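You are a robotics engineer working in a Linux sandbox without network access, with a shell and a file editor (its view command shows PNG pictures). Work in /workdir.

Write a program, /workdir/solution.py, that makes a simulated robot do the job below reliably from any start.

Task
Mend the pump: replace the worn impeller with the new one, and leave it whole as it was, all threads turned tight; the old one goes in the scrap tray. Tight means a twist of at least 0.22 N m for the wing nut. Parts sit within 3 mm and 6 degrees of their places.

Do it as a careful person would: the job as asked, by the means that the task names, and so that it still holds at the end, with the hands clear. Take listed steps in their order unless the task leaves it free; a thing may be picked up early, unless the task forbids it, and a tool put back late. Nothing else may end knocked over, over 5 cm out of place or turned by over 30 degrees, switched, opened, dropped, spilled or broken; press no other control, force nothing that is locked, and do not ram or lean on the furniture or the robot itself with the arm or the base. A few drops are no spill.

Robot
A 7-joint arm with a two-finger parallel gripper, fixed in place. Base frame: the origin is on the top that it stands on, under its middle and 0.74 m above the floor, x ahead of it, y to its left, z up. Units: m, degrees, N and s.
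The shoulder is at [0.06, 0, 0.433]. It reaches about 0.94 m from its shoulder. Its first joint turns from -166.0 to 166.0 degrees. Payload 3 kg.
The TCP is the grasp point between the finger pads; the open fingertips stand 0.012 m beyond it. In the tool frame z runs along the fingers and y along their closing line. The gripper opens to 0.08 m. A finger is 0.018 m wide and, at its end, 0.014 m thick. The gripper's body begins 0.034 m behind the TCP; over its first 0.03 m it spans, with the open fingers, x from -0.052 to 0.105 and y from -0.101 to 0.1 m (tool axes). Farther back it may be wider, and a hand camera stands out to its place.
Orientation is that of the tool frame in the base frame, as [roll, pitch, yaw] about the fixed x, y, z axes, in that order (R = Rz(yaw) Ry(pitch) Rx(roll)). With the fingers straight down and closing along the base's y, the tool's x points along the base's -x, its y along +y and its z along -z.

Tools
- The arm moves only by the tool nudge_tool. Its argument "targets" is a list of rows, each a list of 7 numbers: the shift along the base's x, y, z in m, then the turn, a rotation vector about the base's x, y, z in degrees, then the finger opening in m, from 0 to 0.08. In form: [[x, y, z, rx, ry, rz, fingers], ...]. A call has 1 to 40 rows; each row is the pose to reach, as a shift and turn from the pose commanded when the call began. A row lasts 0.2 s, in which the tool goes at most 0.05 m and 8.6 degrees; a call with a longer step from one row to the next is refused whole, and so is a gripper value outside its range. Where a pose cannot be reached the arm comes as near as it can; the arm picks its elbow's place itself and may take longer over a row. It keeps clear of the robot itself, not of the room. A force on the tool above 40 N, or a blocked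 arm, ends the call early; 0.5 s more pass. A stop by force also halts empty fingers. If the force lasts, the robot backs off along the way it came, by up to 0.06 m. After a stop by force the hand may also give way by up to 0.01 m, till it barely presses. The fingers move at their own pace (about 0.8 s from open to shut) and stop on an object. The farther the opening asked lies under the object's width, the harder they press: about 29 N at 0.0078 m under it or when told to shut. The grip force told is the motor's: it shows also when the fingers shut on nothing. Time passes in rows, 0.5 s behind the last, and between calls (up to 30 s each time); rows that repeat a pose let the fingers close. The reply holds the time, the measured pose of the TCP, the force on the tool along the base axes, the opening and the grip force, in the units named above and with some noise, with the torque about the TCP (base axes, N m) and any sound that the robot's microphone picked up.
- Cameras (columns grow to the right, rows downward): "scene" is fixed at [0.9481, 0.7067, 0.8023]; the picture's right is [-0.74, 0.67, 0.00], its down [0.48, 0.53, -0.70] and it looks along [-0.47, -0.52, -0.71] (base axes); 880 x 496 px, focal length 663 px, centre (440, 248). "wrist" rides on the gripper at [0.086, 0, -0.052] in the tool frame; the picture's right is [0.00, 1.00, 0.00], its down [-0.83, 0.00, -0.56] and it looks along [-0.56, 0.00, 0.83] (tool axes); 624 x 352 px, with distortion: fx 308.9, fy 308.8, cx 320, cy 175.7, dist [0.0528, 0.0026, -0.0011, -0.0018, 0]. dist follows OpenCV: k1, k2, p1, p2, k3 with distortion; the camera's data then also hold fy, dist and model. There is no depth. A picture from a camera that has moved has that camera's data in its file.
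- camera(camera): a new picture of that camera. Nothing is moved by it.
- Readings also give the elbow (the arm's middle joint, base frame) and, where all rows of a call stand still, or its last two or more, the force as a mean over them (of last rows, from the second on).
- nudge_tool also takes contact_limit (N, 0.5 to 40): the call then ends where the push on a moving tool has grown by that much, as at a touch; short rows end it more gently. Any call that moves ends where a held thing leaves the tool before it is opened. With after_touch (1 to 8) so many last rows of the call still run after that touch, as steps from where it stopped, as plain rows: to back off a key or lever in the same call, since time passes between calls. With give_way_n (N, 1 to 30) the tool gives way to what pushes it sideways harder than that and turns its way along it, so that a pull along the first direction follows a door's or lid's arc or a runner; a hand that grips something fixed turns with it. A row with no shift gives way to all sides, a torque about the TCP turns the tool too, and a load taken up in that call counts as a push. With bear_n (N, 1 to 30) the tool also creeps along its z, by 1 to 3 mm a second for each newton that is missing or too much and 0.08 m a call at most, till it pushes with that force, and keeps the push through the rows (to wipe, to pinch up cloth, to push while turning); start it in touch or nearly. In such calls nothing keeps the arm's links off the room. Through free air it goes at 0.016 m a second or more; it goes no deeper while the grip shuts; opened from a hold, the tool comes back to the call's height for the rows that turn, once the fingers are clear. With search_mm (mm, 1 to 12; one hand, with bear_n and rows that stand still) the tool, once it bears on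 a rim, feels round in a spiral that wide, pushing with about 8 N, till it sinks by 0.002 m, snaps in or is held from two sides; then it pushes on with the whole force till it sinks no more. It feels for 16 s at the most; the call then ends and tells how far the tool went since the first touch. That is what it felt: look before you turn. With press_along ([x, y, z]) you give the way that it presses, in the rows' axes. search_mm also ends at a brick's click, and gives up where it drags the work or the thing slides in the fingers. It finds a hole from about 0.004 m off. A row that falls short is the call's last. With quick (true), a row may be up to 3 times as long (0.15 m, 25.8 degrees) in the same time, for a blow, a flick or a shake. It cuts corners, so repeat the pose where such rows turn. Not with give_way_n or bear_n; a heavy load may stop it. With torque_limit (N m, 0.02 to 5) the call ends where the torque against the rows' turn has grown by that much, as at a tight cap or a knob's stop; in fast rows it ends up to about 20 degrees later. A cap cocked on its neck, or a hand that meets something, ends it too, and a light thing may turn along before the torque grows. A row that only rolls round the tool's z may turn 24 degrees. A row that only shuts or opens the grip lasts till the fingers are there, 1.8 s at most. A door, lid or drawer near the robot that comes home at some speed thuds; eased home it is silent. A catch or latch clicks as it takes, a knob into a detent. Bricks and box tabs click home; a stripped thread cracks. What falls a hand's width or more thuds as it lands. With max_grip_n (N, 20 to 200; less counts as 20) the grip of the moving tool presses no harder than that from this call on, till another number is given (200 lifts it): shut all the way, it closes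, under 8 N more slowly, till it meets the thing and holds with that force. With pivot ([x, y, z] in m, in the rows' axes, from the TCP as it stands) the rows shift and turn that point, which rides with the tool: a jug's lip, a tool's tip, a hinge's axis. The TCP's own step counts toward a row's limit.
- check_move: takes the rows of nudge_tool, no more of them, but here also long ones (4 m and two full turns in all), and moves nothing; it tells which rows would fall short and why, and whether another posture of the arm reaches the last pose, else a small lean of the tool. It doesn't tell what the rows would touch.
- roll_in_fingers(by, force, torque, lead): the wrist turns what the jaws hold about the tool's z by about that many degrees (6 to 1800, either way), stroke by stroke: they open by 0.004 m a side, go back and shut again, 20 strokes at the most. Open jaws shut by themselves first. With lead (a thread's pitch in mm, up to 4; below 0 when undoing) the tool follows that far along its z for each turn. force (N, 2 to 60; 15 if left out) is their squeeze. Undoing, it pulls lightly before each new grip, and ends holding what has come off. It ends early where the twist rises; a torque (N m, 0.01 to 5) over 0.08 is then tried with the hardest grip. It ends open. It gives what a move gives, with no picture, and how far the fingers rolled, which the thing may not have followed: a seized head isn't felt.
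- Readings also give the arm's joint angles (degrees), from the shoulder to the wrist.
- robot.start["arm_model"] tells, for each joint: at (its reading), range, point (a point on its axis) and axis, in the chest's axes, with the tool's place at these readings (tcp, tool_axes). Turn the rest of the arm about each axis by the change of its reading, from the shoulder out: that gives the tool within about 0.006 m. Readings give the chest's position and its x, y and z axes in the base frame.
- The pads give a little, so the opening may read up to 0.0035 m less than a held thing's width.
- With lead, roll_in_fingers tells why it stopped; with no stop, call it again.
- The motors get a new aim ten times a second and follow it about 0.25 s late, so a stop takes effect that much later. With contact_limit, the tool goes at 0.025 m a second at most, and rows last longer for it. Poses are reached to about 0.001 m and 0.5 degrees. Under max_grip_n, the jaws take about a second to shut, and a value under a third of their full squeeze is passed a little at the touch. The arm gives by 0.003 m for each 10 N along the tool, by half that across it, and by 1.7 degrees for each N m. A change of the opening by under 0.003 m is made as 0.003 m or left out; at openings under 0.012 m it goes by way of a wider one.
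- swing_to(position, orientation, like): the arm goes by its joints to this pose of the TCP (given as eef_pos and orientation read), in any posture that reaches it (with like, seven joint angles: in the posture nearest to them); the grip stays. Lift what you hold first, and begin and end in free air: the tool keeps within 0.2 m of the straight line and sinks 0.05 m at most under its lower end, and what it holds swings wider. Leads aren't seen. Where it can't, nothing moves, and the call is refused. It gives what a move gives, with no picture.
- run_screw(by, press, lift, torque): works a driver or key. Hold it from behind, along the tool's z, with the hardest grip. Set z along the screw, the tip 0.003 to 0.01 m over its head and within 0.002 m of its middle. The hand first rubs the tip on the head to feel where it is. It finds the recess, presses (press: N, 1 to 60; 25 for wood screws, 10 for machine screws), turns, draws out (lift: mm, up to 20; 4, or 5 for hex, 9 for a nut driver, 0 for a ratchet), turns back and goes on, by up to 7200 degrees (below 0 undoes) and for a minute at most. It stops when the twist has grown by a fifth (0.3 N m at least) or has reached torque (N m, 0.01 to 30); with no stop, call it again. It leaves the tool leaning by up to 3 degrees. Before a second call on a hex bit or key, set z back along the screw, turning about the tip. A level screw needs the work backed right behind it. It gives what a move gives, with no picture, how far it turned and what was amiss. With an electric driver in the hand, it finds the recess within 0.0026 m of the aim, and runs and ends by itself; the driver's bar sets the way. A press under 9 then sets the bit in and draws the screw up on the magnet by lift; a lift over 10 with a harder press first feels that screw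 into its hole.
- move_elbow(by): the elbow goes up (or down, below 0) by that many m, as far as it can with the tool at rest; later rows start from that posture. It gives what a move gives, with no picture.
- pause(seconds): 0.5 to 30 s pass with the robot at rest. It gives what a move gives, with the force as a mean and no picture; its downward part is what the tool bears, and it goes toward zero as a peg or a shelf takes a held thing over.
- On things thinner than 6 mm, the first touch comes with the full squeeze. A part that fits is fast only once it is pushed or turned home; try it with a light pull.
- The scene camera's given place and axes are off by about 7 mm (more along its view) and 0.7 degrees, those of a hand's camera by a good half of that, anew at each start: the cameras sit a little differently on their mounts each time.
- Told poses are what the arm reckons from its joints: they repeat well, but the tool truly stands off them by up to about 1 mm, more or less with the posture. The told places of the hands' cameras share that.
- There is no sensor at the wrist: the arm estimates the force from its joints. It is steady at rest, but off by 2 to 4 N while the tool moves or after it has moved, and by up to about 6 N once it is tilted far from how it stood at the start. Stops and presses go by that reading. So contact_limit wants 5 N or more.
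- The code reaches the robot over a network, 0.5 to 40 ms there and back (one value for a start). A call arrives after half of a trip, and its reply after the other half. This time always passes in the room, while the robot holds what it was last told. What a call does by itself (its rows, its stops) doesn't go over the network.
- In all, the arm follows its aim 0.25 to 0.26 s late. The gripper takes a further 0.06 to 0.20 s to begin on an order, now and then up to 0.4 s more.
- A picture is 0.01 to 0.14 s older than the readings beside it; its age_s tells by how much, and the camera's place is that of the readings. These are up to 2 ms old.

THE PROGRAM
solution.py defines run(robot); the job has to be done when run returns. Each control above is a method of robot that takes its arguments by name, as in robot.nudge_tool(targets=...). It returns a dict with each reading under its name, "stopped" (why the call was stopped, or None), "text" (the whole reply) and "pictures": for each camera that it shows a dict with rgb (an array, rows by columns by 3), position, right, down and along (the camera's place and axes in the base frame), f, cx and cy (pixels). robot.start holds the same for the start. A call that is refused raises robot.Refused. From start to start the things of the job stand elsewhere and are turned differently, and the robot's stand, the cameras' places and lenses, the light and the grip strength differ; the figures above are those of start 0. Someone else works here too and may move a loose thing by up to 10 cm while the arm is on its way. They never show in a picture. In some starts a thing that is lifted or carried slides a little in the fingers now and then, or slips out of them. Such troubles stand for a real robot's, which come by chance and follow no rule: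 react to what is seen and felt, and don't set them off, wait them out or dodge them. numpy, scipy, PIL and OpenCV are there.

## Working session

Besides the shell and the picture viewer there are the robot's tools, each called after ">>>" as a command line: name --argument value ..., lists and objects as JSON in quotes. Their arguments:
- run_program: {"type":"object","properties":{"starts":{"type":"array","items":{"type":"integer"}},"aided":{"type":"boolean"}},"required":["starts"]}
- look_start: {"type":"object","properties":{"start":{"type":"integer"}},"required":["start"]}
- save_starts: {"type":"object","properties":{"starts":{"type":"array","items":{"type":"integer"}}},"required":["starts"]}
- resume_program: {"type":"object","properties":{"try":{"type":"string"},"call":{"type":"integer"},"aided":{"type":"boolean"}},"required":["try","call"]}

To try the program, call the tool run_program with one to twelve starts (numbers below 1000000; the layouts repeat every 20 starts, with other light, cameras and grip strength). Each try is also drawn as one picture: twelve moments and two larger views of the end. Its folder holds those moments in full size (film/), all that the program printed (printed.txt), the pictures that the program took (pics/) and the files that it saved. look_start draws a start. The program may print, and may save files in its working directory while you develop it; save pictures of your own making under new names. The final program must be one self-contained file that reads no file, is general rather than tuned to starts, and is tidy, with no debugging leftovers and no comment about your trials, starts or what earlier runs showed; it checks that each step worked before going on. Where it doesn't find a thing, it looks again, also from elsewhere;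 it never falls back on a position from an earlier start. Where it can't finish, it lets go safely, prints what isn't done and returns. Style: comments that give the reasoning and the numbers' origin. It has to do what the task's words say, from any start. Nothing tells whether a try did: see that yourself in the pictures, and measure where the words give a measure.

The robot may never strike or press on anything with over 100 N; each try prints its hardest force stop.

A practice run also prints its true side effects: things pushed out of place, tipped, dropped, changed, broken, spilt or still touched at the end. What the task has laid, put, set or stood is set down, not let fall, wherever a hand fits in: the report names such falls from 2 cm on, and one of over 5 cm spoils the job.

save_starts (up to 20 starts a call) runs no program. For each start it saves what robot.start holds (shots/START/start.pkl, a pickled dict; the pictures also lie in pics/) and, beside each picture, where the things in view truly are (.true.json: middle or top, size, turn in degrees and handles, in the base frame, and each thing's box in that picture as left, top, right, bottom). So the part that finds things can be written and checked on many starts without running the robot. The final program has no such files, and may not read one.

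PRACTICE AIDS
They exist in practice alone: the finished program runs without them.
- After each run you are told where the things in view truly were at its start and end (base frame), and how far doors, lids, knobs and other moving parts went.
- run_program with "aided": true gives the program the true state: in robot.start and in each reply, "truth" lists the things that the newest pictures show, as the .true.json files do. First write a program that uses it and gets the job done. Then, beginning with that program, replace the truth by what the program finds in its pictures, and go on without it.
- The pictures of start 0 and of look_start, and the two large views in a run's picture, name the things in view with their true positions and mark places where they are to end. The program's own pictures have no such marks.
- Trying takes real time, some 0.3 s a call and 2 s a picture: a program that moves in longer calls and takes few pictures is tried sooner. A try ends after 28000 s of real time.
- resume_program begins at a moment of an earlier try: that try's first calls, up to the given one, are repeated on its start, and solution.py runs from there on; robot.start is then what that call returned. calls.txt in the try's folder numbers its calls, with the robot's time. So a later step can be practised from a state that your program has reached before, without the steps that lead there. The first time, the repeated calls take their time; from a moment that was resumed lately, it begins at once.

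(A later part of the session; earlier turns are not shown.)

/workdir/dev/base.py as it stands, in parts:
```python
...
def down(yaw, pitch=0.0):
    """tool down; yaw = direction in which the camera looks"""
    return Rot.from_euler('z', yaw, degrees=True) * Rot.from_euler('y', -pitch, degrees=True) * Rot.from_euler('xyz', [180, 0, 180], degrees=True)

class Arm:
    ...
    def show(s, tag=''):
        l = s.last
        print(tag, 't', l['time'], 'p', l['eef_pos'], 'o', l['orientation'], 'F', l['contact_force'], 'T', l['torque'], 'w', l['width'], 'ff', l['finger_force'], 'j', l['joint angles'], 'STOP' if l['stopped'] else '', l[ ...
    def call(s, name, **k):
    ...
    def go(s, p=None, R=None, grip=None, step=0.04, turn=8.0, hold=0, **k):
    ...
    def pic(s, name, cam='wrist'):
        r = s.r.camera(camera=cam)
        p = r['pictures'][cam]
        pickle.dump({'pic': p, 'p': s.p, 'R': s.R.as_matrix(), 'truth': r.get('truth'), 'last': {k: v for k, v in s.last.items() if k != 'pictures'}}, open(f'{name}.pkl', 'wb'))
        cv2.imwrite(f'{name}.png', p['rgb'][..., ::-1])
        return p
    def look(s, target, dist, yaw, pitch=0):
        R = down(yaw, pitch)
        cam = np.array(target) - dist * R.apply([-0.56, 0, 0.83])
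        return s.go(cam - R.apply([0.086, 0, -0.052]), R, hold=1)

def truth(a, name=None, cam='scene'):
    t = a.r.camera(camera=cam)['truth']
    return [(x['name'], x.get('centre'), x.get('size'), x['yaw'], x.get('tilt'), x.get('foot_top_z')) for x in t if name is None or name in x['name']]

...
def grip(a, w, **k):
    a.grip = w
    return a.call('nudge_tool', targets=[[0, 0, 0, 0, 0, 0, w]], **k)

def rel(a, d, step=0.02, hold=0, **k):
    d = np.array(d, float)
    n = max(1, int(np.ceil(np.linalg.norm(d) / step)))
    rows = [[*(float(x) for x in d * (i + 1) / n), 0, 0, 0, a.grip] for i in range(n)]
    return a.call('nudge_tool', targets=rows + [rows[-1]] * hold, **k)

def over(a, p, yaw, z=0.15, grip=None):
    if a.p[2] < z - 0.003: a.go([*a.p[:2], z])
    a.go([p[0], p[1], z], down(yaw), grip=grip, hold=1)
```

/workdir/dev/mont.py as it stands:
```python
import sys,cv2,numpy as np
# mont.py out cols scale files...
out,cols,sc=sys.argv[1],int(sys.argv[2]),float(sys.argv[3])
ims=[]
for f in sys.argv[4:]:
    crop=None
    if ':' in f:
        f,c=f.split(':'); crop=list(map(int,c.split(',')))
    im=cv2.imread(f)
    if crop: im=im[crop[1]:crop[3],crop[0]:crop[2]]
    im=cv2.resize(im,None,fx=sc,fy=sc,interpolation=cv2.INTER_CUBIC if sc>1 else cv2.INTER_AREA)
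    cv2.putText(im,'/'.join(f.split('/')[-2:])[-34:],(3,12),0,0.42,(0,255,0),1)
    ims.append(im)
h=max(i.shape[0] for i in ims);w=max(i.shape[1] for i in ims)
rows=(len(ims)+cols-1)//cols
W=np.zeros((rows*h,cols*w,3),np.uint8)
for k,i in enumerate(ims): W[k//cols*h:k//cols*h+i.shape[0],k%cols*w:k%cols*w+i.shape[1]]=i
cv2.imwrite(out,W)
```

>>> run_program --starts '[1]' --aided true

```text
start 1: the program ran to its end; ended at 337 s after 222 calls; force stops 0; side effects: none; picture: runs/004_start1/film.png
truly, at the start (base frame, m): new impeller middle [0.244, 0.119, 0.01], turned 36.0 degrees; impeller cup middle [0.48, 0.07, 0.076], turned 180.0 degrees; clamp yoke middle [0.48, 0.056, 0.105], turned 180.0 degrees; wing nut middle [0.48, 0.014, 0.109], turned -180.0 degrees; wing nut middle [0.528, 0.098, 0.109], turned -180.0 degrees; wing nut middle [0.432, 0.098, 0.109], turned -180.0 degrees; pump scrap top [0.81, 0.05, 0.004], turned 180.0 degrees; pump leaflet middle [0.611, -0.294, 0.133], turned 178.0 degrees; wire spool middle [0.418, -0.477, 0.323], turned -125.0 degrees
truly, at the end (base frame, m): new impeller middle [0.244, 0.119, 0.01], turned 36.0 degrees; impeller cup middle [0.32, 0.009, 0.016], turned 150.0 degrees; clamp yoke middle [0.661, -0.063, 0.012], turned -180.0 degrees; wing nut middle [0.68, 0.049, 0.009], turned 23.0 degrees; wing nut middle [0.68, 0.11, 0.009], turned 23.0 degrees; wing nut middle [0.68, 0.17, 0.009], turned 23.0 degrees; worn impeller middle [0.48, 0.07, 0.076], turned 180.0 degrees; pump scrap top [0.81, 0.05, 0.004], turned 180.0 degrees; scrap tray middle [0.81, 0.05, 0.015], turned 180.0 degrees; pump leaflet middle [0.611, -0.294, 0.133], turned 178.0 degrees
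rce on the tool changed by as much as was asked; the commanded pose now lies on the row's line, as far along as the tool got
[('new impeller', [0.244, 0.119, 0.01], [0.046, 0.042, 0.02], 36.0, 0, [0.0, 0.02]), ('impeller cup', [0.48, 0.07, 0.076], [0.058, 0.058, 0.032], 180.0, 0, [0.06, 0.092]), ('clamp yoke', [0.661, -0.063, 0.012], [0.117, 0.105, 0.024], -180.0, 0, [0.0, 0.024]), ('wing nut', [0.68, 0.049, 0.009], [0.034, 0.016, 0.018], 23.0, 0, [0.0, 0.018]), ('wing nut', [0.68, 0.11, 0.009], [0.034, 0.016, 0.018], 23.0, 0, [0.0, 0.018]), ('wing nut', [0.68, 0.17, 0.009], [0.034, 0.016, 0.018], 23.0, 0, [0.0, 0.018]), ('pump scrap', None, [0.144, 0.104], 180.0, None, None), ('scrap tray', [0.81, 0.05, 0.015], [0.15, 0.11, 0.03], 180.0, 0, [0.0, 0.03]), ('pump leaflet', [0.611, -0.294, 0.133], [0.42, 0.193, 0.265], 178.0, 0, [0.0, 0.265])]
at cup t 312.1 p [0.48, 0.0706, 0.0884] o [-179.9, 0.0, -150.0] F [0.5, -0.7, 0.9] T [0.18, -0.02, -0.06] w 0.08 ff 0.1 j [-6.2, 29.6, 8.6, 144.5, -35.9, 7.4, 6.9]  
grip t 313.8 p [0.48, 0.0705, 0.0884] o [-179.9, 0.1, -150.0] F [1.1, -0.4, 0.9] T [0.17, -0.03, -0.11] w 0.0578 ff 38.3 j [-6.2, 29.6, 8.6, 144.6, -35.9, 7.4, 6.9]  
lift t 317.9 p [0.4805, 0.0708, 0.1383] o [-179.9, 0.0, -150.0] F [1.3, -0.6, -3.8] T [0.12, 0.23, -0.14] w 0.0578 ff 38.3 j [-14.6, 20.6, 18.4, 148.2, -28.6, 13.6, 0.6]  
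down t 326.3 p [0.32, 0.0092, 0.0285] o [179.9, -0.1, 180.0] F [0.0, -0.2, -2.8] T [-0.05, -0.12, 0.04] w 0.0578 ff 37.5 j [64.6, 48.2, -33.7, 152.6, 120.3, 28.8, -83.1] STOP stopped in row 8: the force on the tool changed by as much as was asked; the commanded pose now lies on the row's line, as far along as the tool got
[('new impeller', [0.244, 0.119, 0.01], [0.046, 0.042, 0.02], 36.0, 0, [0.0, 0.02]), ('impeller cup', [0.32, 0.009, 0.016], [0.058, 0.058, 0.032], 150.0, 0, [0.0, 0.032]), ('clamp yoke', [0.661, -0.063, 0.012], [0.117, 0.105, 0.024], -180.0, 0, [0.0, 0.024]), ('wing nut', [0.68, 0.049, 0.009], [0.034, 0.016, 0.018], 23.0, 0, [0.0, 0.018]), ('wing nut', [0.68, 0.11, 0.009], [0.034, 0.016, 0.018], 23.0, 0, [0.0, 0.018]), ('wing nut', [0.68, 0.17, 0.009], [0.034, 0.016, 0.018], 23.0, 0, [0.0, 0.018]), ('worn impeller', [0.48, 0.07, 0.076], [0.046, 0.042, 0.02], 180.0, 0, [0.066, 0.086]), ('pump scrap', None, [0.144, 0.104], 180.0, None, None), ('scrap tray', [0.81, 0.05, 0.015], [0.15, 0.11, 0.03], 180.0, 0, [0.0, 0.03]), ('pump leaflet', [0.611, -0.294, 0.133], [0.42, 0.193, 0.265], 178.0, 0, [0.0, 0.265])]
```

```bash
cd /workdir; R=runs/004_start1; cat $R/printed.txt | sed -e 's/ j \[[^]]*\]//' | cut -c1-900; tail -3 $R/calls.txt
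```

```text
at nut t 4.2 p [0.4799, 0.0144, 0.1143] o [180.0, 0.0, 157.4] F [-0.7, -0.9, 0.1] T [0.01, 0.02, 0.07] w 0.0441 ff 0.0  
grip t 5.3 p [0.4799, 0.0142, 0.1143] o [-180.0, 0.0, 157.8] F [-0.7, -0.9, 0.4] T [0.07, 0.09, 0.06] w 0.0141 ff 38.3  
roll t 7.4 p [0.4801, 0.0141, 0.1148] o [179.9, 0.0, -22.2] F [1.1, -0.6, -0.9] T [0.04, 0.06, 0.13] w 0.0141 ff 38.1  
grip t 12.3 p [0.4798, 0.0142, 0.1143] o [179.8, -0.1, 157.5] F [1.3, 0.0, -0.3] T [0.08, 0.27, -0.07] w 0.0141 ff 38.1  
roll t 14.4 p [0.4801, 0.0141, 0.1148] o [179.8, -0.1, -22.3] F [0.5, -1.8, -0.6] T [0.33, 0.08, -0.14] w 0.0141 ff 38.3  
pull t 81.9 p [0.4797, 0.014, 0.1214] o [179.9, -0.2, -22.4] F [-0.8, -1.2, -0.5] T [0.16, 0.14, 0.02] w 0.0141 ff 37.9  
 t 89.8 p [0.6804, 0.0496, 0.0255] o [-179.9, 0.0, -179.9] F [1.1, 0.1, 0.3] T [0.0, 0.12, -0.14] w 0.0139 ff 37.9  
down t 91.6 p [0.6804, 0.0494, 0.0174] o [-179.9, 0.0, -180.0] F [0.9, -0.7, 0.5] T [0.06, 0.05, 0.13] w 0.0139 ff 38.2 STOP stopped in row 7: the force on the tool changed by as much as was asked; the commanded pose now lies on the row's line, as far along as the tool got
time: 91.6
eef_pos: [0.6804, 0.0494, 0.0174]
orientation: [-179.9, 0.0, -180.0]
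contact_force: [0.9, -0.7, 0.5]
torque: [0.06, 0.05, 0.13]
width: 0.0139
finger_force: 38.2
joint angles: [-4.4, 56.0, 8.1, 100.9, -16.8, 24.3, 15.5]
elbow: [0.3681, -0.0119, 0.5419]
joints allow a turn about the tool's z of: [150.0, -250.0]
chest position: [-0.0001, 0.0, 0.4329]
chest axes: [[1.0, 0.0, 0.0], [0.0, 1.0, 0.0], [0.0, 0.0, 1.0]]
stopped in row 7: the force on the tool changed by as much as was asked; the commanded pose now lies on the row's line, as far along as the tool got
open t 92.8 p [0.6804, 0.0494, 0.0173] o [-179.9, 0.0, -180.0] F [0.8, -0.7, 0.1] T [0.06, 0.04, 0.12] w 0.0439 ff 0.1  
 t 93.9 p [0.68, 0.0499, 0.0473] o [-179.9, 0.0, -180.0] F [1.2, -0.1, -1.4] T [-0.02, 0.02, -0.17] w 0.0439 ff 0.0  
[('wing nut', [0.68, 0.049, 0.009], [0.034, 0.016, 0.018], 23.0, 0, [0.0, 0.018]), ('wing nut', [0.528, 0.098, 0.109], [0.034, 0.016, 0.018], -180.0, 0, [0.1, 0.118]), ('wing nut', [0.432, 0.098, 0.109], [0.034, 0.016, 0.018], -180.0, 0, [0.1, 0.118])]
at nut t 98.8 p [0.5285, 0.098, 0.1145] o [179.9, 0.3, 157.5] F [1.3, -1.4, -0.8] T [0.2, 0.17, 0.02] w 0.0439 ff 0.0  
grip t 99.9 p [0.5285, 0.0979, 0.1144] o [179.9, 0.3, 157.5] F [1.1, -1.9, -0.6] T [0.13, 0.25, 0.09] w 0.0141 ff 38.0  
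roll t 102.0 p [0.5283, 0.098, 0.1149] o [179.8, 0.1, -22.6] F [-0.5, -1.2, 0.7] T [0.22, 0.06, -0.09] w 0.0141 ff 37.4  
grip t 106.3 p [0.5288, 0.0978, 0.1151] o [179.8, 0.1, 157.1] F [0.2, -1.7, -1.0] T [0.07, 0.18, -0.06] w 0.0141 ff 38.3  
roll t 108.5 p [0.528, 0.0982, 0.1159] o [179.9, 0.4, -22.5] F [-5.2, 0.5, 0.2] T [0.11, 0.04, -0.17] w 0.0141 ff 38.3  
pull t 179.1 p [0.528, 0.098, 0.1221] o [179.9, 0.1, -22.6] F [0.8, -1.0, -1.4] T [0.02, 0.18, 0.03] w 0.0141 ff 37.9  
 t 186.9 p [0.6801, 0.1101, 0.0248] o [179.7, -0.1, -179.7] F [0.4, -0.9, -1.5] T [0.14, 0.01, -0.08] w 0.0141 ff 37.7  
down t 188.9 p [0.6803, 0.1102, 0.014] o [179.7, -0.1, -179.7] F [0.3, 0.0, -0.1] T [0.26, -0.03, -0.1] w 0.0141 ff 38.5 STOP stopped in row 7: the force on the tool changed by as much as was asked; the commanded pose now lies on the row's line, as far along as the tool got
time: 188.9
eef_pos: [0.6803, 0.1102, 0.014]
orientation: [179.7, -0.1, -179.7]
contact_force: [0.3, 0.0, -0.1]
torque: [0.26, -0.03, -0.1]
width: 0.0141
finger_force: 38.5
joint angles: [-0.7, 57.6, 10.0, 98.5, -19.1, 25.7, 21.8]
elbow: [0.3709, 0.011, 0.534]
joints allow a turn about the tool's z of: [140.0, -250.0]
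chest position: [-0.0001, 0.0, 0.4329]
chest axes: [[1.0, 0.0, 0.0], [0.0, 1.0, 0.0], [0.0, 0.0, 1.0]]
stopped in row 7: the force on the tool changed by as much as was asked; the commanded pose now lies on the row's line, as far along as the tool got
open t 190.0 p [0.6803, 0.1102, 0.0139] o [179.7, -0.1, 179.8] F [-0.2, -0.3, -0.6] T [0.15, -0.1, 0.05] w 0.0441 ff 0.1  
 t 191.2 p [0.6796, 0.11, 0.0446] o [179.7, -0.1, 179.8] F [1.7, 0.2, -1.2] T [0.14, 0.04, -0.25] w 0.0441 ff 0.0  
[('wing nut', [0.68, 0.049, 0.009], [0.034, 0.016, 0.018], 23.0, 0, [0.0, 0.018]), ('wing nut', [0.68, 0.11, 0.009], [0.034, 0.016, 0.018], 23.0, 0, [0.0, 0.018])]
at nut t 196.7 p [0.432, 0.0979, 0.1142] o [-180.0, 0.2, 157.4] F [-0.7, -0.9, -1.0] T [0.12, 0.0, -0.16] w 0.0441 ff 0.1  
grip t 198.2 p [0.432, 0.0978, 0.1142] o [-180.0, 0.2, 157.4] F [-1.1, -1.0, -0.9] T [0.09, 0.04, -0.08] w 0.0141 ff 37.8  
roll t 200.3 p [0.4307, 0.0985, 0.1148] o [179.8, 0.3, -22.0] F [-5.2, 0.0, -0.4] T [0.1, -0.06, -0.12] w 0.0141 ff 38.0  
grip t 205.1 p [0.4317, 0.0979, 0.1148] o [-179.9, 0.5, 157.0] F [0.0, -1.7, 0.0] T [0.08, 0.03, 0.06] w 0.0141 ff 38.0  
roll t 207.2 p [0.4309, 0.0981, 0.1154] o [179.9, 0.1, -22.4] F [-4.1, 0.9, -0.3] T [0.03, 0.14, -0.13] w 0.0141 ff 37.5  
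pull t 277.3 p [0.4313, 0.0983, 0.1221] o [179.9, 0.4, -22.8] F [0.6, -1.4, -1.3] T [0.05, 0.07, -0.05] w 0.0143 ff 38.5  
 t 285.1 p [0.6791, 0.1702, 0.0239] o [-179.9, 0.3, -179.7] F [0.6, -1.2, 0.0] T [0.17, 0.15, -0.02] w 0.0141 ff 38.4  
down t 287.3 p [0.68, 0.1703, 0.0135] o [-179.9, 0.3, -179.7] F [-0.2, -0.2, -1.0] T [-0.12, 0.06, -0.11] w 0.0141 ff 37.6 STOP stopped in row 8: the force on the tool changed by as much as was asked; the commanded pose now lies on the row's line, as far along as the tool got
time: 287.3
eef_pos: [0.68, 0.1703, 0.0135]
orientation: [-179.9, 0.3, -179.7]
contact_force: [-0.2, -0.2, -1.0]
torque: [-0.12, 0.06, -0.11]
width: 0.0141
finger_force: 37.6
joint angles: [4.5, 59.2, 10.6, 95.2, -20.5, 27.3, 27.9]
elbow: [0.371, 0.039, 0.525]
joints allow a turn about the tool's z of: [130.0, -260.0]
chest position: [-0.0001, 0.0, 0.4329]
chest axes: [[1.0, 0.0, 0.0], [0.0, 1.0, 0.0], [0.0, 0.0, 1.0]]
stopped in row 8: the force on the tool changed by as much as was asked; the commanded pose now lies on the row's line, as far along as the tool got
open t 288.4 p [0.6799, 0.1703, 0.0134] o [-179.9, 0.3, -179.7] F [0.1, 0.0, -1.9] T [-0.13, 0.05, -0.11] w 0.0441 ff 0.0  
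 t 289.6 p [0.6799, 0.1702, 0.0437] o [-179.9, 0.3, -179.7] F [0.5, -0.5, -1.2] T [0.13, 0.09, 0.0] w 0.0441 ff 0.1  
[('wing nut', [0.68, 0.049, 0.009], [0.034, 0.016, 0.018], 23.0, 0, [0.0, 0.018]), ('wing nut', [0.68, 0.11, 0.009], [0.034, 0.016, 0.018], 23.0, 0, [0.0, 0.018]), ('wing nut', [0.68, 0.17, 0.009], [0.034, 0.016, 0.018], 23.0, 0, [0.0, 0.018])]
at yoke t 294.5 p [0.4798, 0.0696, 0.1138] o [179.9, 0.0, 179.8] F [0.6, -0.8, -0.2] T [0.08, 0.1, -0.04] w 0.0502 ff 0.0  
grip t 295.6 p [0.4798, 0.0696, 0.1138] o [179.9, 0.1, 179.8] F [0.5, -0.8, -0.1] T [0.08, 0.07, -0.04] w 0.0231 ff 37.8  
lift t 298.4 p [0.4801, 0.0696, 0.1438] o [179.9, 0.0, 179.8] F [0.5, -0.8, -1.6] T [0.08, 0.06, -0.01] w 0.0231 ff 37.7  
down t 304.8 p [0.6603, -0.0492, 0.0212] o [-179.9, 0.0, 180.0] F [-0.5, -1.3, 1.0] T [0.32, 0.24, -0.08] w 0.0231 ff 38.2 STOP stopped in row 10: the force on the tool changed by as much as was asked; the commanded pose now lies on the row's line, as far along as the tool got
[('new impeller', [0.244, 0.119, 0.01], [0.046, 0.042, 0.02], 36.0, 0, [0.0, 0.02]), ('impeller cup', [0.48, 0.07, 0.076], [0.058, 0.058, 0.032], 180.0, 0, [0.06, 0.092]), ('clamp yoke', [0.661, -0.063, 0.012], [0.117, 0.105, 0.024], -180.0, 0, [0.0, 0.024]), ('wing nut', [0.68, 0.049, 0.009], [0.034, 0.016, 0.018], 23.0, 0, [0.0, 0.018]), ('wing nut', [0.68, 0.11, 0.009], [0.034, 0.016, 0.018], 23.0, 0, [0.0, 0.018]), ('wing nut', [0.68, 0.17, 0.009], [0.034, 0.016, 0.018], 23.0, 0, [0.0, 0.018]), ('pump scrap', None, [0.144, 0.104], 180.0, None, None), ('scrap tray', [0.81, 0.05, 0.015], [0.15, 0.11, 0.03], 180.0, 0, [0.0, 0.03]), ('pump leaflet', [0.611, -0.294, 0.133], [0.42, 0.193, 0.265], 178.0, 0, [0.0, 0.265])]
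at cup t 312.1 p [0.48, 0.0706, 0.0884] o [-179.9, 0.0, -150.0] F [0.5, -0.7, 0.9] T [0.18, -0.02, -0.06] w 0.08 ff 0.1  
grip t 313.8 p [0.48, 0.0705, 0.0884] o [-179.9, 0.1, -150.0] F [1.1, -0.4, 0.9] T [0.17, -0.03, -0.11] w 0.0578 ff 38.3  
lift t 317.9 p [0.4805, 0.0708, 0.1383] o [-179.9, 0.0, -150.0] F [1.3, -0.6, -3.8] T [0.12, 0.23, -0.14] w 0.0578 ff 38.3  
down t 326.3 p [0.32, 0.0092, 0.0285] o [179.9, -0.1, 180.0] F [0.0, -0.2, -2.8] T [-0.05, -0.12, 0.04] w 0.0578 ff 37.5 STOP stopped in row 8: the force on the tool changed by as much as was asked; the commanded pose now lies on the row's line, as far along as the tool got
[('new impeller', [0.244, 0.119, 0.01], [0.046, 0.042, 0.02], 36.0, 0, [0.0, 0.02]), ('impeller cup', [0.32, 0.009, 0.016], [0.058, 0.058, 0.032], 150.0, 0, [0.0, 0.032]), ('clamp yoke', [0.661, -0.063, 0.012], [0.117, 0.105, 0.024], -180.0, 0, [0.0, 0.024]), ('wing nut', [0.68, 0.049, 0.009], [0.034, 0.016, 0.018], 23.0, 0, [0.0, 0.018]), ('wing nut', [0.68, 0.11, 0.009], [0.034, 0.016, 0.018], 23.0, 0, [0.0, 0.018]), ('wing nut', [0.68, 0.17, 0.009], [0.034, 0.016, 0.018], 23.0, 0, [0.0, 0.018]), ('worn impeller', [0.48, 0.07, 0.076], [0.046, 0.042, 0.02], 180.0, 0, [0.066, 0.086]), ('pump scrap', None, [0.144, 0.104], 180.0, None, None), ('scrap tray', [0.81, 0.05, 0.015], [0.15, 0.11, 0.03], 180.0, 0, [0.0, 0.03]), ('pump leaflet', [0.611, -0.294, 0.133], [0.42, 0.193, 0.265], 178.0, 0, [0.0, 0.265])]
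220 336.6 s nudge_tool
221 336.6 s camera
222 336.7 s camera
```

```bash
cd /workdir; R=runs/004_start1; python3 dev/mont.py pics/a.png 3 1.05 $R/{parked0,parked1,y0,y1,y2,y3,c0,c1,c2,c3,c4,w0}.png; python3 dev/mont.py pics/b.png 3 2.2 $R/{w0,w1,w2}.png:170,30,470,320
```

```text
(no output)
```

View /workdir/pics/a.png

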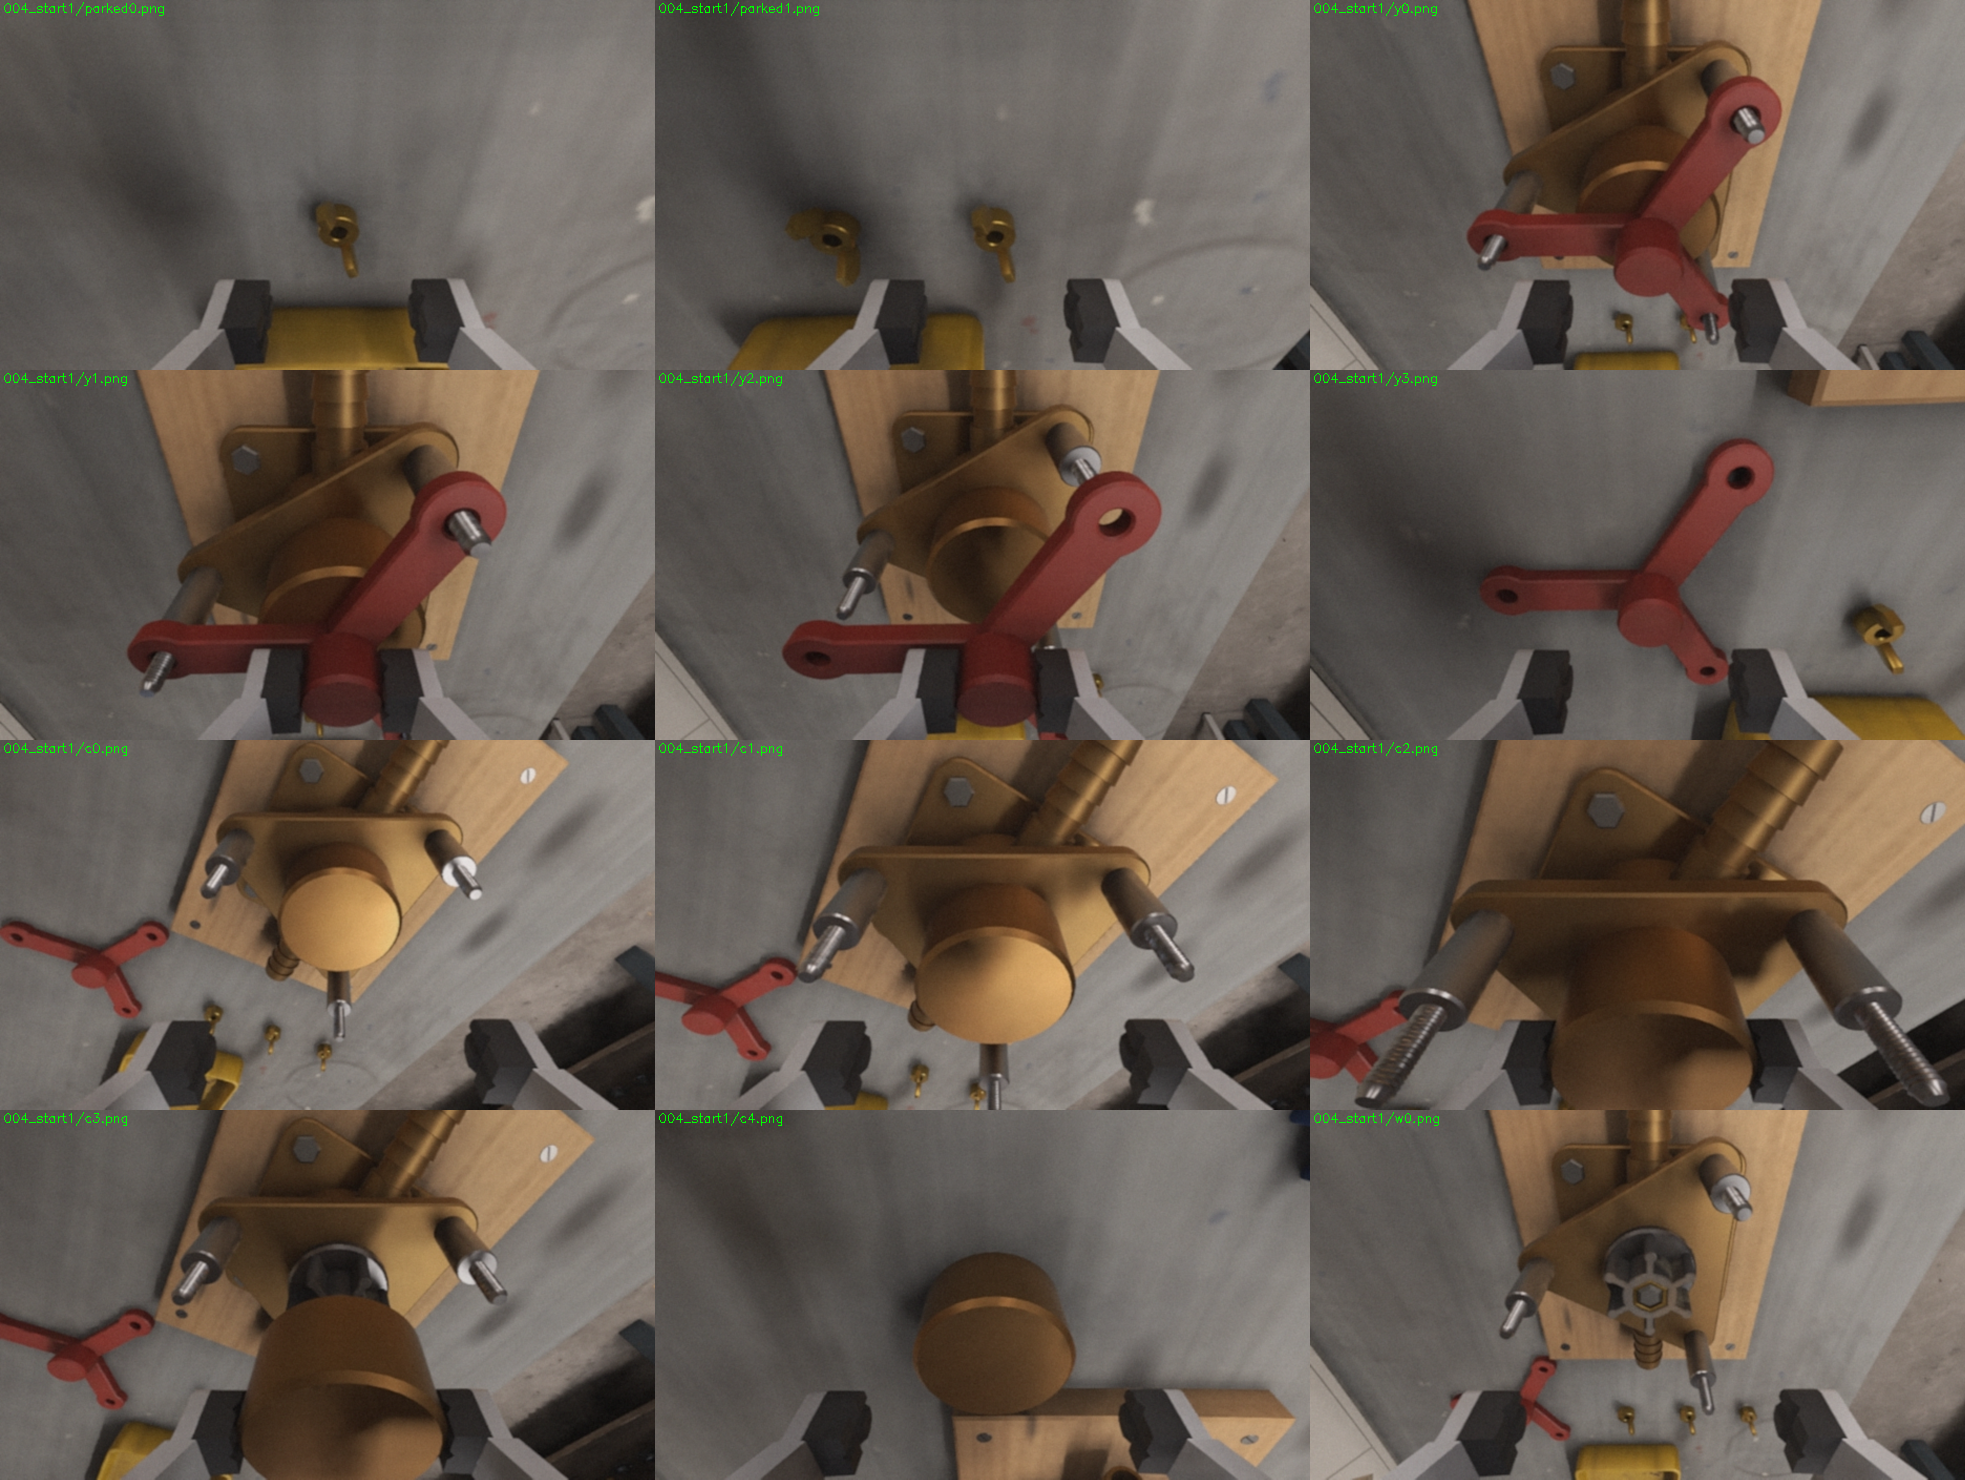

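View /workdir/pics/b.png

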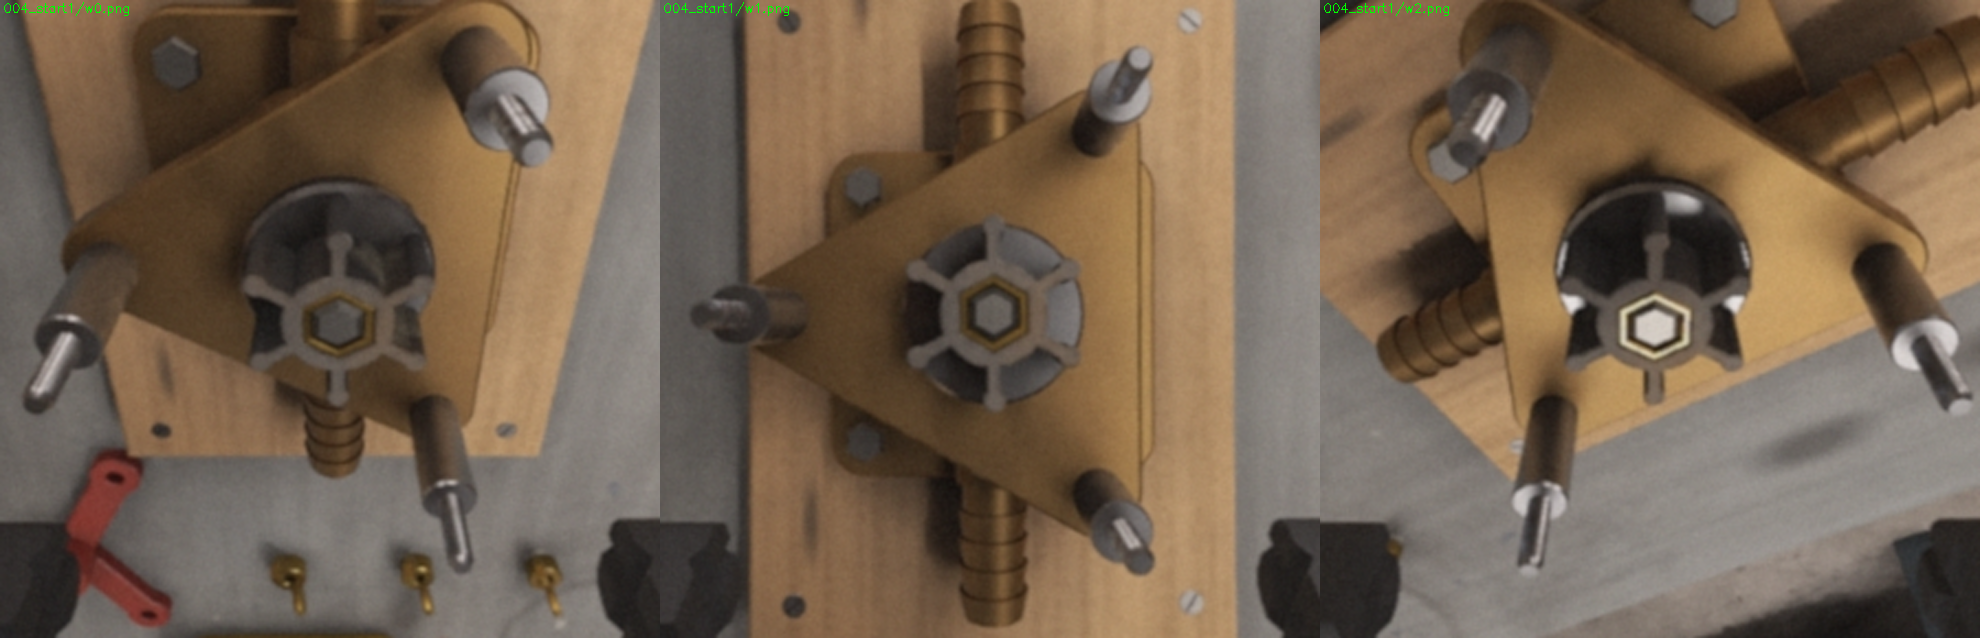

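```bash
cd /workdir; sed -i "s/, 'j', l\['joint angles'\], 'STOP' if l\['stopped'\] else '', l\['stopped'\] or '')/, 'STOP ' + l['stopped'][:60] if l['stopped'] else '', *[x for x in l['text'].split('\\\\n') if ':' not in x or 'sound' in x or 'hear' in x])/" dev/base.py; sed -i "s/return \[(x\['name'\], x.get('centre'), x.get('size'), x\['yaw'\], x.get('tilt'), x.get('foot_top_z'))/return [(x['name'], x.get('centre'), x['yaw'], x.get('tilt'))/" dev/base.py; cat dev/base.py > solution.py; cat >> solution.py <<'EOF'

def run(robot):
    a = Arm(robot)
    c = np.array([0.48, 0.07, 0.0])
    over(a, c, 30, 0.14, 0.06)
    a.go(c + [0, 0, 0.11], hold=1); a.pic('o0')
    a.go(c + [0, 0, 0.082], hold=1); a.show('at old')
    grip(a, 0.0, max_grip_n=40); a.show('grip'); a.pic('o1')
    for i in range(6):
        rel(a, [0, 0, 0.002], hold=1); a.show('pull')
    rel(a, [0, 0, 0.025], hold=1); a.show('pull'); a.pic('o2')
    t = np.array([0.81, 0.05, 0])
    over(a, t, 30, 0.14)
    a.go(t + [0, 0, 0.035], down(0), hold=1)
    rel(a, [0, 0, -0.03], step=0.002, contact_limit=6); a.show('down')
    grip(a, 0.06); rel(a, [0, 0, 0.04], hold=1); a.pic('o3')
    print(truth(a, 'impeller'))
    over(a, c, 0, 0.16)
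    a.look(c + [0, 0, 0.08], 0.15, 0, 0); a.pic('s0')
    a.look(c + [0, 0, 0.08], 0.16, 0, -34); a.pic('s1')
    a.look(c + [0, 0, 0.08], 0.13, 30, 0); a.pic('s2')
    n = np.array([0.244, 0.119, 0])
    over(a, n, 66, 0.16, 0.06)
    a.go(n + [0, 0, 0.045], hold=1); a.pic('n0')
    a.go(n + [0, 0, 0.017], hold=1); a.show('at new')
    grip(a, 0.0, max_grip_n=40); a.show('grip'); a.pic('n1')
    over(a, c, 30, 0.15)
    a.go(c + [0, 0, 0.112], down(30), hold=1); a.show(); a.pic('n2')
    rel(a, [0, 0, -0.035], step=0.002, contact_limit=6); a.show('down'); a.pic('n3')
    print(truth(a, 'new', 'wrist'))
    for i in range(4):
        rel(a, [0, 0, -0.0015], hold=1); a.show('push')
    print(truth(a, 'new', 'wrist'))
    grip(a, 0.06); rel(a, [0, 0, 0.04], hold=1); a.pic('n4')
    print(truth(a, 'new', 'wrist'))
    cp = np.array([0.32, 0.009, 0])
    over(a, cp, 0, 0.15, 0.08)
    a.go(cp + [0, 0, 0.028], hold=1); grip(a, 0); a.show('cup')
    over(a, c, 30, 0.16)
    a.go(c + [0, 0, 0.12], down(30), hold=1); a.show(); a.pic('c0')
    rel(a, [0, 0, -0.04], step=0.002, contact_limit=6); a.show('down'); a.pic('c1')
    for i in range(3):
        rel(a, [0, 0, -0.0015], hold=1); a.show('push')
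    grip(a, 0.08); rel(a, [0, 0, 0.04], hold=1); a.pic('c2')
    print(truth(a, 'cup', 'wrist'))
    yp = np.array([0.6603, -0.0492, 0])
    over(a, yp, 0, 0.15, 0.05)
    a.go(yp + [0, 0, 0.021], hold=1); grip(a, 0); a.show('yoke')
    over(a, c, 0, 0.16)
    a.go(c + [0, 0, 0.137], down(0), hold=1); a.show(); a.pic('y0')
    rel(a, [0, 0, -0.03], step=0.002, contact_limit=6); a.show('down'); a.pic('y1')
    for i in range(3):
        rel(a, [0, 0, -0.0015], hold=1); a.show('push')
    grip(a, 0.05); rel(a, [0, 0, 0.04], hold=1); a.pic('y2')
    print(truth(a, 'yoke', 'wrist'))
EOF
```

```text
(no output)
```

>>> resume_program --try "runs/004_start1" --call 222 --aided true

```text
start 1: the program ran to its end; ended at 425 s after 87 calls; force stops 0; side effects: none; picture: runs/005_start1/film.png
truly, at the start (base frame, m): new impeller middle [0.244, 0.119, 0.01], turned 36.0 degrees; impeller cup middle [0.48, 0.07, 0.076], turned 180.0 degrees; clamp yoke middle [0.48, 0.056, 0.105], turned 180.0 degrees; wing nut middle [0.48, 0.014, 0.109], turned -180.0 degrees; wing nut middle [0.528, 0.098, 0.109], turned -180.0 degrees; wing nut middle [0.432, 0.098, 0.109], turned -180.0 degrees; pump scrap top [0.81, 0.05, 0.004], turned 180.0 degrees; pump leaflet middle [0.611, -0.294, 0.133], turned 178.0 degrees; wire spool middle [0.418, -0.477, 0.323], turned -125.0 degrees
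truly, at the end (base frame, m): impeller cup middle [0.48, 0.069, 0.076], turned -180.0 degrees; clamp yoke middle [0.661, -0.063, 0.012], turned -180.0 degrees; wing nut middle [0.68, 0.049, 0.009], turned 23.0 degrees; wing nut middle [0.68, 0.11, 0.009], turned 23.0 degrees; wing nut middle [0.68, 0.17, 0.009], turned 23.0 degrees; worn impeller middle [0.81, 0.05, 0.014], turned 150.0 degrees; pump scrap top [0.81, 0.05, 0.004], turned 180.0 degrees; scrap tray middle [0.81, 0.05, 0.015], turned 180.0 degrees; pump leaflet middle [0.611, -0.294, 0.133], turned 178.0 degrees
, -150.0] F [-0.8, -0.3, -0.1] T [0.21, -0.16, -0.02] w 0.0447 ff 38.1 
down t 382.6 p [0.4802, 0.0703, 0.0824] o [180.0, 0.2, -150.1] F [1.0, -1.7, -0.2] T [0.26, -0.05, 0.01] w 0.0447 ff 37.8 STOP stopped in row 18: the force on the tool changed by as much 
[('new impeller', [0.48, 0.07, 0.076], 4.0, 0)]
push t 383.5 p [0.4802, 0.0703, 0.0823] o [179.9, 0.3, -150.1] F [0.6, -1.7, 2.0] T [0.29, -0.03, 0.02] w 0.0447 ff 37.6 
push t 384.4 p [0.4802, 0.0703, 0.0823] o [179.9, 0.3, -150.1] F [-0.4, -2.3, 8.3] T [0.44, 0.14, -0.01] w 0.0447 ff 38.1 
push t 385.4 p [0.4804, 0.0703, 0.0823] o [179.9, 0.3, -150.1] F [-0.5, -1.8, 10.0] T [0.49, 0.11, 0.18] w 0.0447 ff 37.9 
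push t 386.3 p [0.4805, 0.0702, 0.0821] o [180.0, 0.2, -150.2] F [-3.8, 2.7, 17.0] T [0.35, 0.17, -0.17] w 0.0447 ff 38.4 
[('new impeller', [0.48, 0.07, 0.076], 4.0, 0)]
[('new impeller', [0.48, 0.07, 0.076], 4.0, 0)]
cup t 394.4 p [0.3205, 0.0091, 0.0278] o [-180.0, 0.0, -180.0] F [0.5, -0.6, -0.1] T [-0.03, 0.05, 0.07] w 0.0578 ff 37.8 
 t 398.6 p [0.4796, 0.0699, 0.1192] o [-179.8, 0.0, -149.8] F [0.1, -0.3, -2.3] T [-0.05, -0.17, 0.11] w 0.0578 ff 38.5 
down t 402.9 p [0.4801, 0.0705, 0.0876] o [-179.9, 0.0, -149.7] F [1.3, 0.9, -2.7] T [-0.03, 0.04, 0.08] w 0.0578 ff 38.2 STOP stopped in row 19: the force on the tool changed by as much 
push t 403.9 p [0.48, 0.0705, 0.0876] o [-179.9, 0.0, -149.7] F [3.2, 1.9, 1.0] T [0.1, 0.07, 0.04] w 0.0578 ff 37.9 
push t 404.8 p [0.4801, 0.0704, 0.0876] o [-180.0, 0.1, -149.7] F [3.9, 0.8, 0.8] T [0.23, 0.04, -0.03] w 0.0578 ff 38.4 
push t 405.7 p [0.4805, 0.0701, 0.0876] o [-180.0, 0.1, -149.7] F [1.5, 1.3, 10.5] T [0.29, 0.16, -0.07] w 0.0578 ff 38.1 
[('impeller cup', [0.48, 0.07, 0.076], -180.0, 0)]
yoke t 412.4 p [0.5324, 0.033, 0.1209] o [-179.5, 1.1, -153.4] F [0.7, -1.8, 0.6] T [0.26, 0.09, 0.11] w 0.0 ff 26.4 
 t 415.6 p [0.4803, 0.0701, 0.1369] o [179.8, 0.0, -179.9] F [0.3, 0.3, -0.4] T [-0.05, 0.23, 0.04] w 0.0 ff 26.6 
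down t 419.1 p [0.4802, 0.0704, 0.1064] o [179.8, 0.0, -179.9] F [0.8, -1.2, -0.4] T [0.13, 0.07, -0.05] w 0.0 ff 26.5 
push t 420.0 p [0.4803, 0.0703, 0.1055] o [179.8, 0.0, -179.9] F [0.3, -0.8, -1.0] T [0.2, 0.1, 0.05] w 0.0 ff 26.8 
push t 421.0 p [0.4801, 0.0703, 0.1045] o [179.8, 0.0, -179.9] F [0.1, -0.5, 1.0] T [0.13, 0.19, 0.04] w 0.0 ff 26.7 
push t 421.9 p [0.4801, 0.0703, 0.1045] o [179.9, 0.0, -179.9] F [-0.4, -0.3, 4.9] T [0.08, 0.18, 0.04] w 0.0 ff 26.6 
[('clamp yoke', [0.661, -0.063, 0.012], -180.0, 0)]
```

```bash
cd /workdir; R=$(ls -d runs/*/ | tail -1); echo $R; cat $R/printed.txt | cut -c1-250; tail -1 $R/calls.txt; python3 dev/mont.py pics/a.png 4 0.79 $R/{o0,o1,o2,o3,s0,s1,s2,n0,n1,n2,n3,n4,c0,c1,y0,y2}.png
```

```text
runs/005_start1/
at old t 340.1 p [0.48, 0.0707, 0.0813] o [179.8, -0.1, -150.1] F [0.3, -0.3, 0.8] T [-0.07, 0.22, -0.03] w 0.0598 ff 0.0 
grip t 341.5 p [0.4801, 0.0705, 0.0814] o [179.8, -0.1, -150.1] F [0.2, 0.0, 0.5] T [-0.01, 0.09, -0.06] w 0.0449 ff 38.0 
pull t 342.4 p [0.4797, 0.0705, 0.0835] o [179.9, -0.1, -150.1] F [0.3, 0.3, -1.3] T [-0.13, 0.1, 0.07] w 0.0449 ff 37.4 
pull t 343.3 p [0.4799, 0.0706, 0.0853] o [179.9, -0.1, -150.1] F [0.4, -0.3, -0.1] T [0.06, 0.12, 0.05] w 0.0449 ff 37.5 
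pull t 344.2 p [0.48, 0.0704, 0.0873] o [179.9, 0.0, -150.1] F [2.0, -1.1, -0.1] T [0.13, 0.1, 0.06] w 0.0449 ff 37.7 
pull t 345.1 p [0.4797, 0.0703, 0.088] o [179.9, -0.1, -150.1] F [2.5, -0.5, -6.1] T [0.12, 0.21, -0.02] w 0.0449 ff 38.2 
pull t 346.1 p [0.4796, 0.0702, 0.0885] o [179.8, -0.1, -150.1] F [1.6, -1.0, -11.1] T [0.18, 0.17, 0.04] w 0.0449 ff 38.0 
pull t 347.0 p [0.4798, 0.0703, 0.0908] o [179.9, -0.1, -150.1] F [1.3, -1.0, -10.9] T [-0.01, 0.21, -0.08] w 0.0449 ff 38.3 
pull t 348.1 p [0.4798, 0.0702, 0.119] o [179.9, -0.1, -150.1] F [1.5, 0.7, -0.8] T [-0.12, 0.14, -0.04] w 0.0449 ff 38.1 
down t 355.0 p [0.8104, 0.0498, 0.0234] o [-180.0, -0.4, -179.8] F [0.6, -0.1, 0.4] T [-0.03, 0.14, -0.01] w 0.0449 ff 38.4 STOP stopped in row 8: the force on the tool changed by as much a
[('new impeller', [0.244, 0.119, 0.01], 36.0, 0), ('impeller cup', [0.32, 0.009, 0.016], 150.0, 0), ('worn impeller', [0.81, 0.05, 0.014], 150.0, 0)]
at new t 370.9 p [0.2443, 0.1195, 0.0164] o [180.0, 0.3, -118.2] F [0.8, -0.1, 1.7] T [0.13, 0.19, -0.07] w 0.0598 ff 0.0 
grip t 372.5 p [0.2443, 0.1195, 0.0164] o [179.9, 0.3, -118.2] F [0.8, 0.1, 2.0] T [0.12, 0.19, -0.07] w 0.0447 ff 38.4 
 t 378.4 p [0.4796, 0.0708, 0.1121] o [180.0, 0.3, -150.0] F [-0.8, -0.3, -0.1] T [0.21, -0.16, -0.02] w 0.0447 ff 38.1 
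down t 382.6 p [0.4802, 0.0703, 0.0824] o [180.0, 0.2, -150.1] F [1.0, -1.7, -0.2] T [0.26, -0.05, 0.01] w 0.0447 ff 37.8 STOP stopped in row 18: the force on the tool changed by as much 
[('new impeller', [0.48, 0.07, 0.076], 4.0, 0)]
push t 383.5 p [0.4802, 0.0703, 0.0823] o [179.9, 0.3, -150.1] F [0.6, -1.7, 2.0] T [0.29, -0.03, 0.02] w 0.0447 ff 37.6 
push t 384.4 p [0.4802, 0.0703, 0.0823] o [179.9, 0.3, -150.1] F [-0.4, -2.3, 8.3] T [0.44, 0.14, -0.01] w 0.0447 ff 38.1 
push t 385.4 p [0.4804, 0.0703, 0.0823] o [179.9, 0.3, -150.1] F [-0.5, -1.8, 10.0] T [0.49, 0.11, 0.18] w 0.0447 ff 37.9 
push t 386.3 p [0.4805, 0.0702, 0.0821] o [180.0, 0.2, -150.2] F [-3.8, 2.7, 17.0] T [0.35, 0.17, -0.17] w 0.0447 ff 38.4 
[('new impeller', [0.48, 0.07, 0.076], 4.0, 0)]
[('new impeller', [0.48, 0.07, 0.076], 4.0, 0)]
cup t 394.4 p [0.3205, 0.0091, 0.0278] o [-180.0, 0.0, -180.0] F [0.5, -0.6, -0.1] T [-0.03, 0.05, 0.07] w 0.0578 ff 37.8 
 t 398.6 p [0.4796, 0.0699, 0.1192] o [-179.8, 0.0, -149.8] F [0.1, -0.3, -2.3] T [-0.05, -0.17, 0.11] w 0.0578 ff 38.5 
down t 402.9 p [0.4801, 0.0705, 0.0876] o [-179.9, 0.0, -149.7] F [1.3, 0.9, -2.7] T [-0.03, 0.04, 0.08] w 0.0578 ff 38.2 STOP stopped in row 19: the force on the tool changed by as much 
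push t 403.9 p [0.48, 0.0705, 0.0876] o [-179.9, 0.0, -149.7] F [3.2, 1.9, 1.0] T [0.1, 0.07, 0.04] w 0.0578 ff 37.9 
push t 404.8 p [0.4801, 0.0704, 0.0876] o [-180.0, 0.1, -149.7] F [3.9, 0.8, 0.8] T [0.23, 0.04, -0.03] w 0.0578 ff 38.4 
push t 405.7 p [0.4805, 0.0701, 0.0876] o [-180.0, 0.1, -149.7] F [1.5, 1.3, 10.5] T [0.29, 0.16, -0.07] w 0.0578 ff 38.1 
[('impeller cup', [0.48, 0.07, 0.076], -180.0, 0)]
yoke t 412.4 p [0.5324, 0.033, 0.1209] o [-179.5, 1.1, -153.4] F [0.7, -1.8, 0.6] T [0.26, 0.09, 0.11] w 0.0 ff 26.4 
 t 415.6 p [0.4803, 0.0701, 0.1369] o [179.8, 0.0, -179.9] F [0.3, 0.3, -0.4] T [-0.05, 0.23, 0.04] w 0.0 ff 26.6 
down t 419.1 p [0.4802, 0.0704, 0.1064] o [179.8, 0.0, -179.9] F [0.8, -1.2, -0.4] T [0.13, 0.07, -0.05] w 0.0 ff 26.5 
push t 420.0 p [0.4803, 0.0703, 0.1055] o [179.8, 0.0, -179.9] F [0.3, -0.8, -1.0] T [0.2, 0.1, 0.05] w 0.0 ff 26.8 
push t 421.0 p [0.4801, 0.0703, 0.1045] o [179.8, 0.0, -179.9] F [0.1, -0.5, 1.0] T [0.13, 0.19, 0.04] w 0.0 ff 26.7 
push t 421.9 p [0.4801, 0.0703, 0.1045] o [179.9, 0.0, -179.9] F [-0.4, -0.3, 4.9] T [0.08, 0.18, 0.04] w 0.0 ff 26.6 
[('clamp yoke', [0.661, -0.063, 0.012], -180.0, 0)]
309 424.6 s camera
```

```bash
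cd /workdir; R=runs/005_start1; sed -n '225,232p;286,298p' $R/calls.txt | cut -c1-200; python3 -c "
import pickle
for n in 'o0 o3 s0 s2 n0 n1 n2 n4 c0 c2 y0'.split():
    d=pickle.load(open('$R/'+n+'.pkl','rb')); print(n,d['last']['eef_pos'],d['last']['orientation'],d['last']['joint angles'],d['last'][\"joints allow a turn about the tool's z of\"])
"
```

```text
225 339.1 s camera
226 340.1 s nudge_tool
227 341.5 s nudge_tool
228 341.5 s camera
229 342.4 s nudge_tool
230 343.3 s nudge_tool
231 344.2 s nudge_tool
232 345.1 s nudge_tool
286 403.9 s nudge_tool
287 404.8 s nudge_tool
288 405.7 s nudge_tool
289 407.1 s nudge_tool
290 408.2 s nudge_tool
291 408.2 s camera
292 408.2 s camera
293 408.9 s nudge_tool
294 410.2 s nudge_tool
295 411.1 s nudge_tool
296 412.4 s nudge_tool
297 413.1 s nudge_tool
298 414.6 s nudge_tool
o0 [0.4801, 0.0695, 0.1101] [179.8, -0.1, -150.1] [55.4, 32.5, -35.0, 142.5, 61.8, 20.7, -65.3] [190.0, -240.0]
o3 [0.8104, 0.0503, 0.0633] [-180.0, -0.4, -179.8] [26.0, 77.4, -37.7, 60.1, 46.0, 56.3, -13.9] [130.0, -210.0]
s0 [0.4821, 0.0698, 0.1519] [179.8, 0.1, 179.7] [65.2, 26.9, -46.4, 145.7, 53.6, 24.2, -28.8] [160.0, -270.0]
s2 [0.4912, 0.0767, 0.1362] [-179.9, 0.1, -149.8] [55.8, 27.6, -36.8, 143.5, 50.5, 20.9, -56.4] [190.0, -240.0]
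n0 [0.244, 0.1185, 0.0448] [180.0, 0.3, -118.2] [111.3, 50.1, -39.9, 160.9, 125.6, 37.1, -110.5] [30.0, 0.0]
n1 [0.2443, 0.1195, 0.0164] [179.9, 0.3, -118.2] [109.9, 56.4, -36.4, 157.3, 129.7, 39.9, -111.3] [20.0, 0.0]
n2 [0.4796, 0.0708, 0.1121] [180.0, 0.3, -150.0] [-6.8, 41.3, 23.3, 115.8, 147.5, -29.0, -169.8] [300.0, -50.0]
n4 [0.4801, 0.0703, 0.1171] [-179.9, 0.2, -150.0] [-8.6, 41.1, 25.6, 116.2, 145.4, -29.9, -167.9] [300.0, -50.0]
c0 [0.4796, 0.0699, 0.1192] [-179.8, 0.0, -149.8] [-6.9, 40.4, 23.3, 115.9, 148.6, -29.8, -171.1] [300.0, -50.0]
c2 [0.4793, 0.0697, 0.1231] [-180.0, 0.1, -149.7] [-9.0, 40.3, 25.8, 116.5, 146.3, -30.4, -169.2] [300.0, -50.0]
y0 [0.4803, 0.0701, 0.1369] [179.8, 0.0, -179.9] [-2.9, 37.3, 17.1, 115.2, 159.8, -30.2, -151.7] [270.0, -70.0]
```

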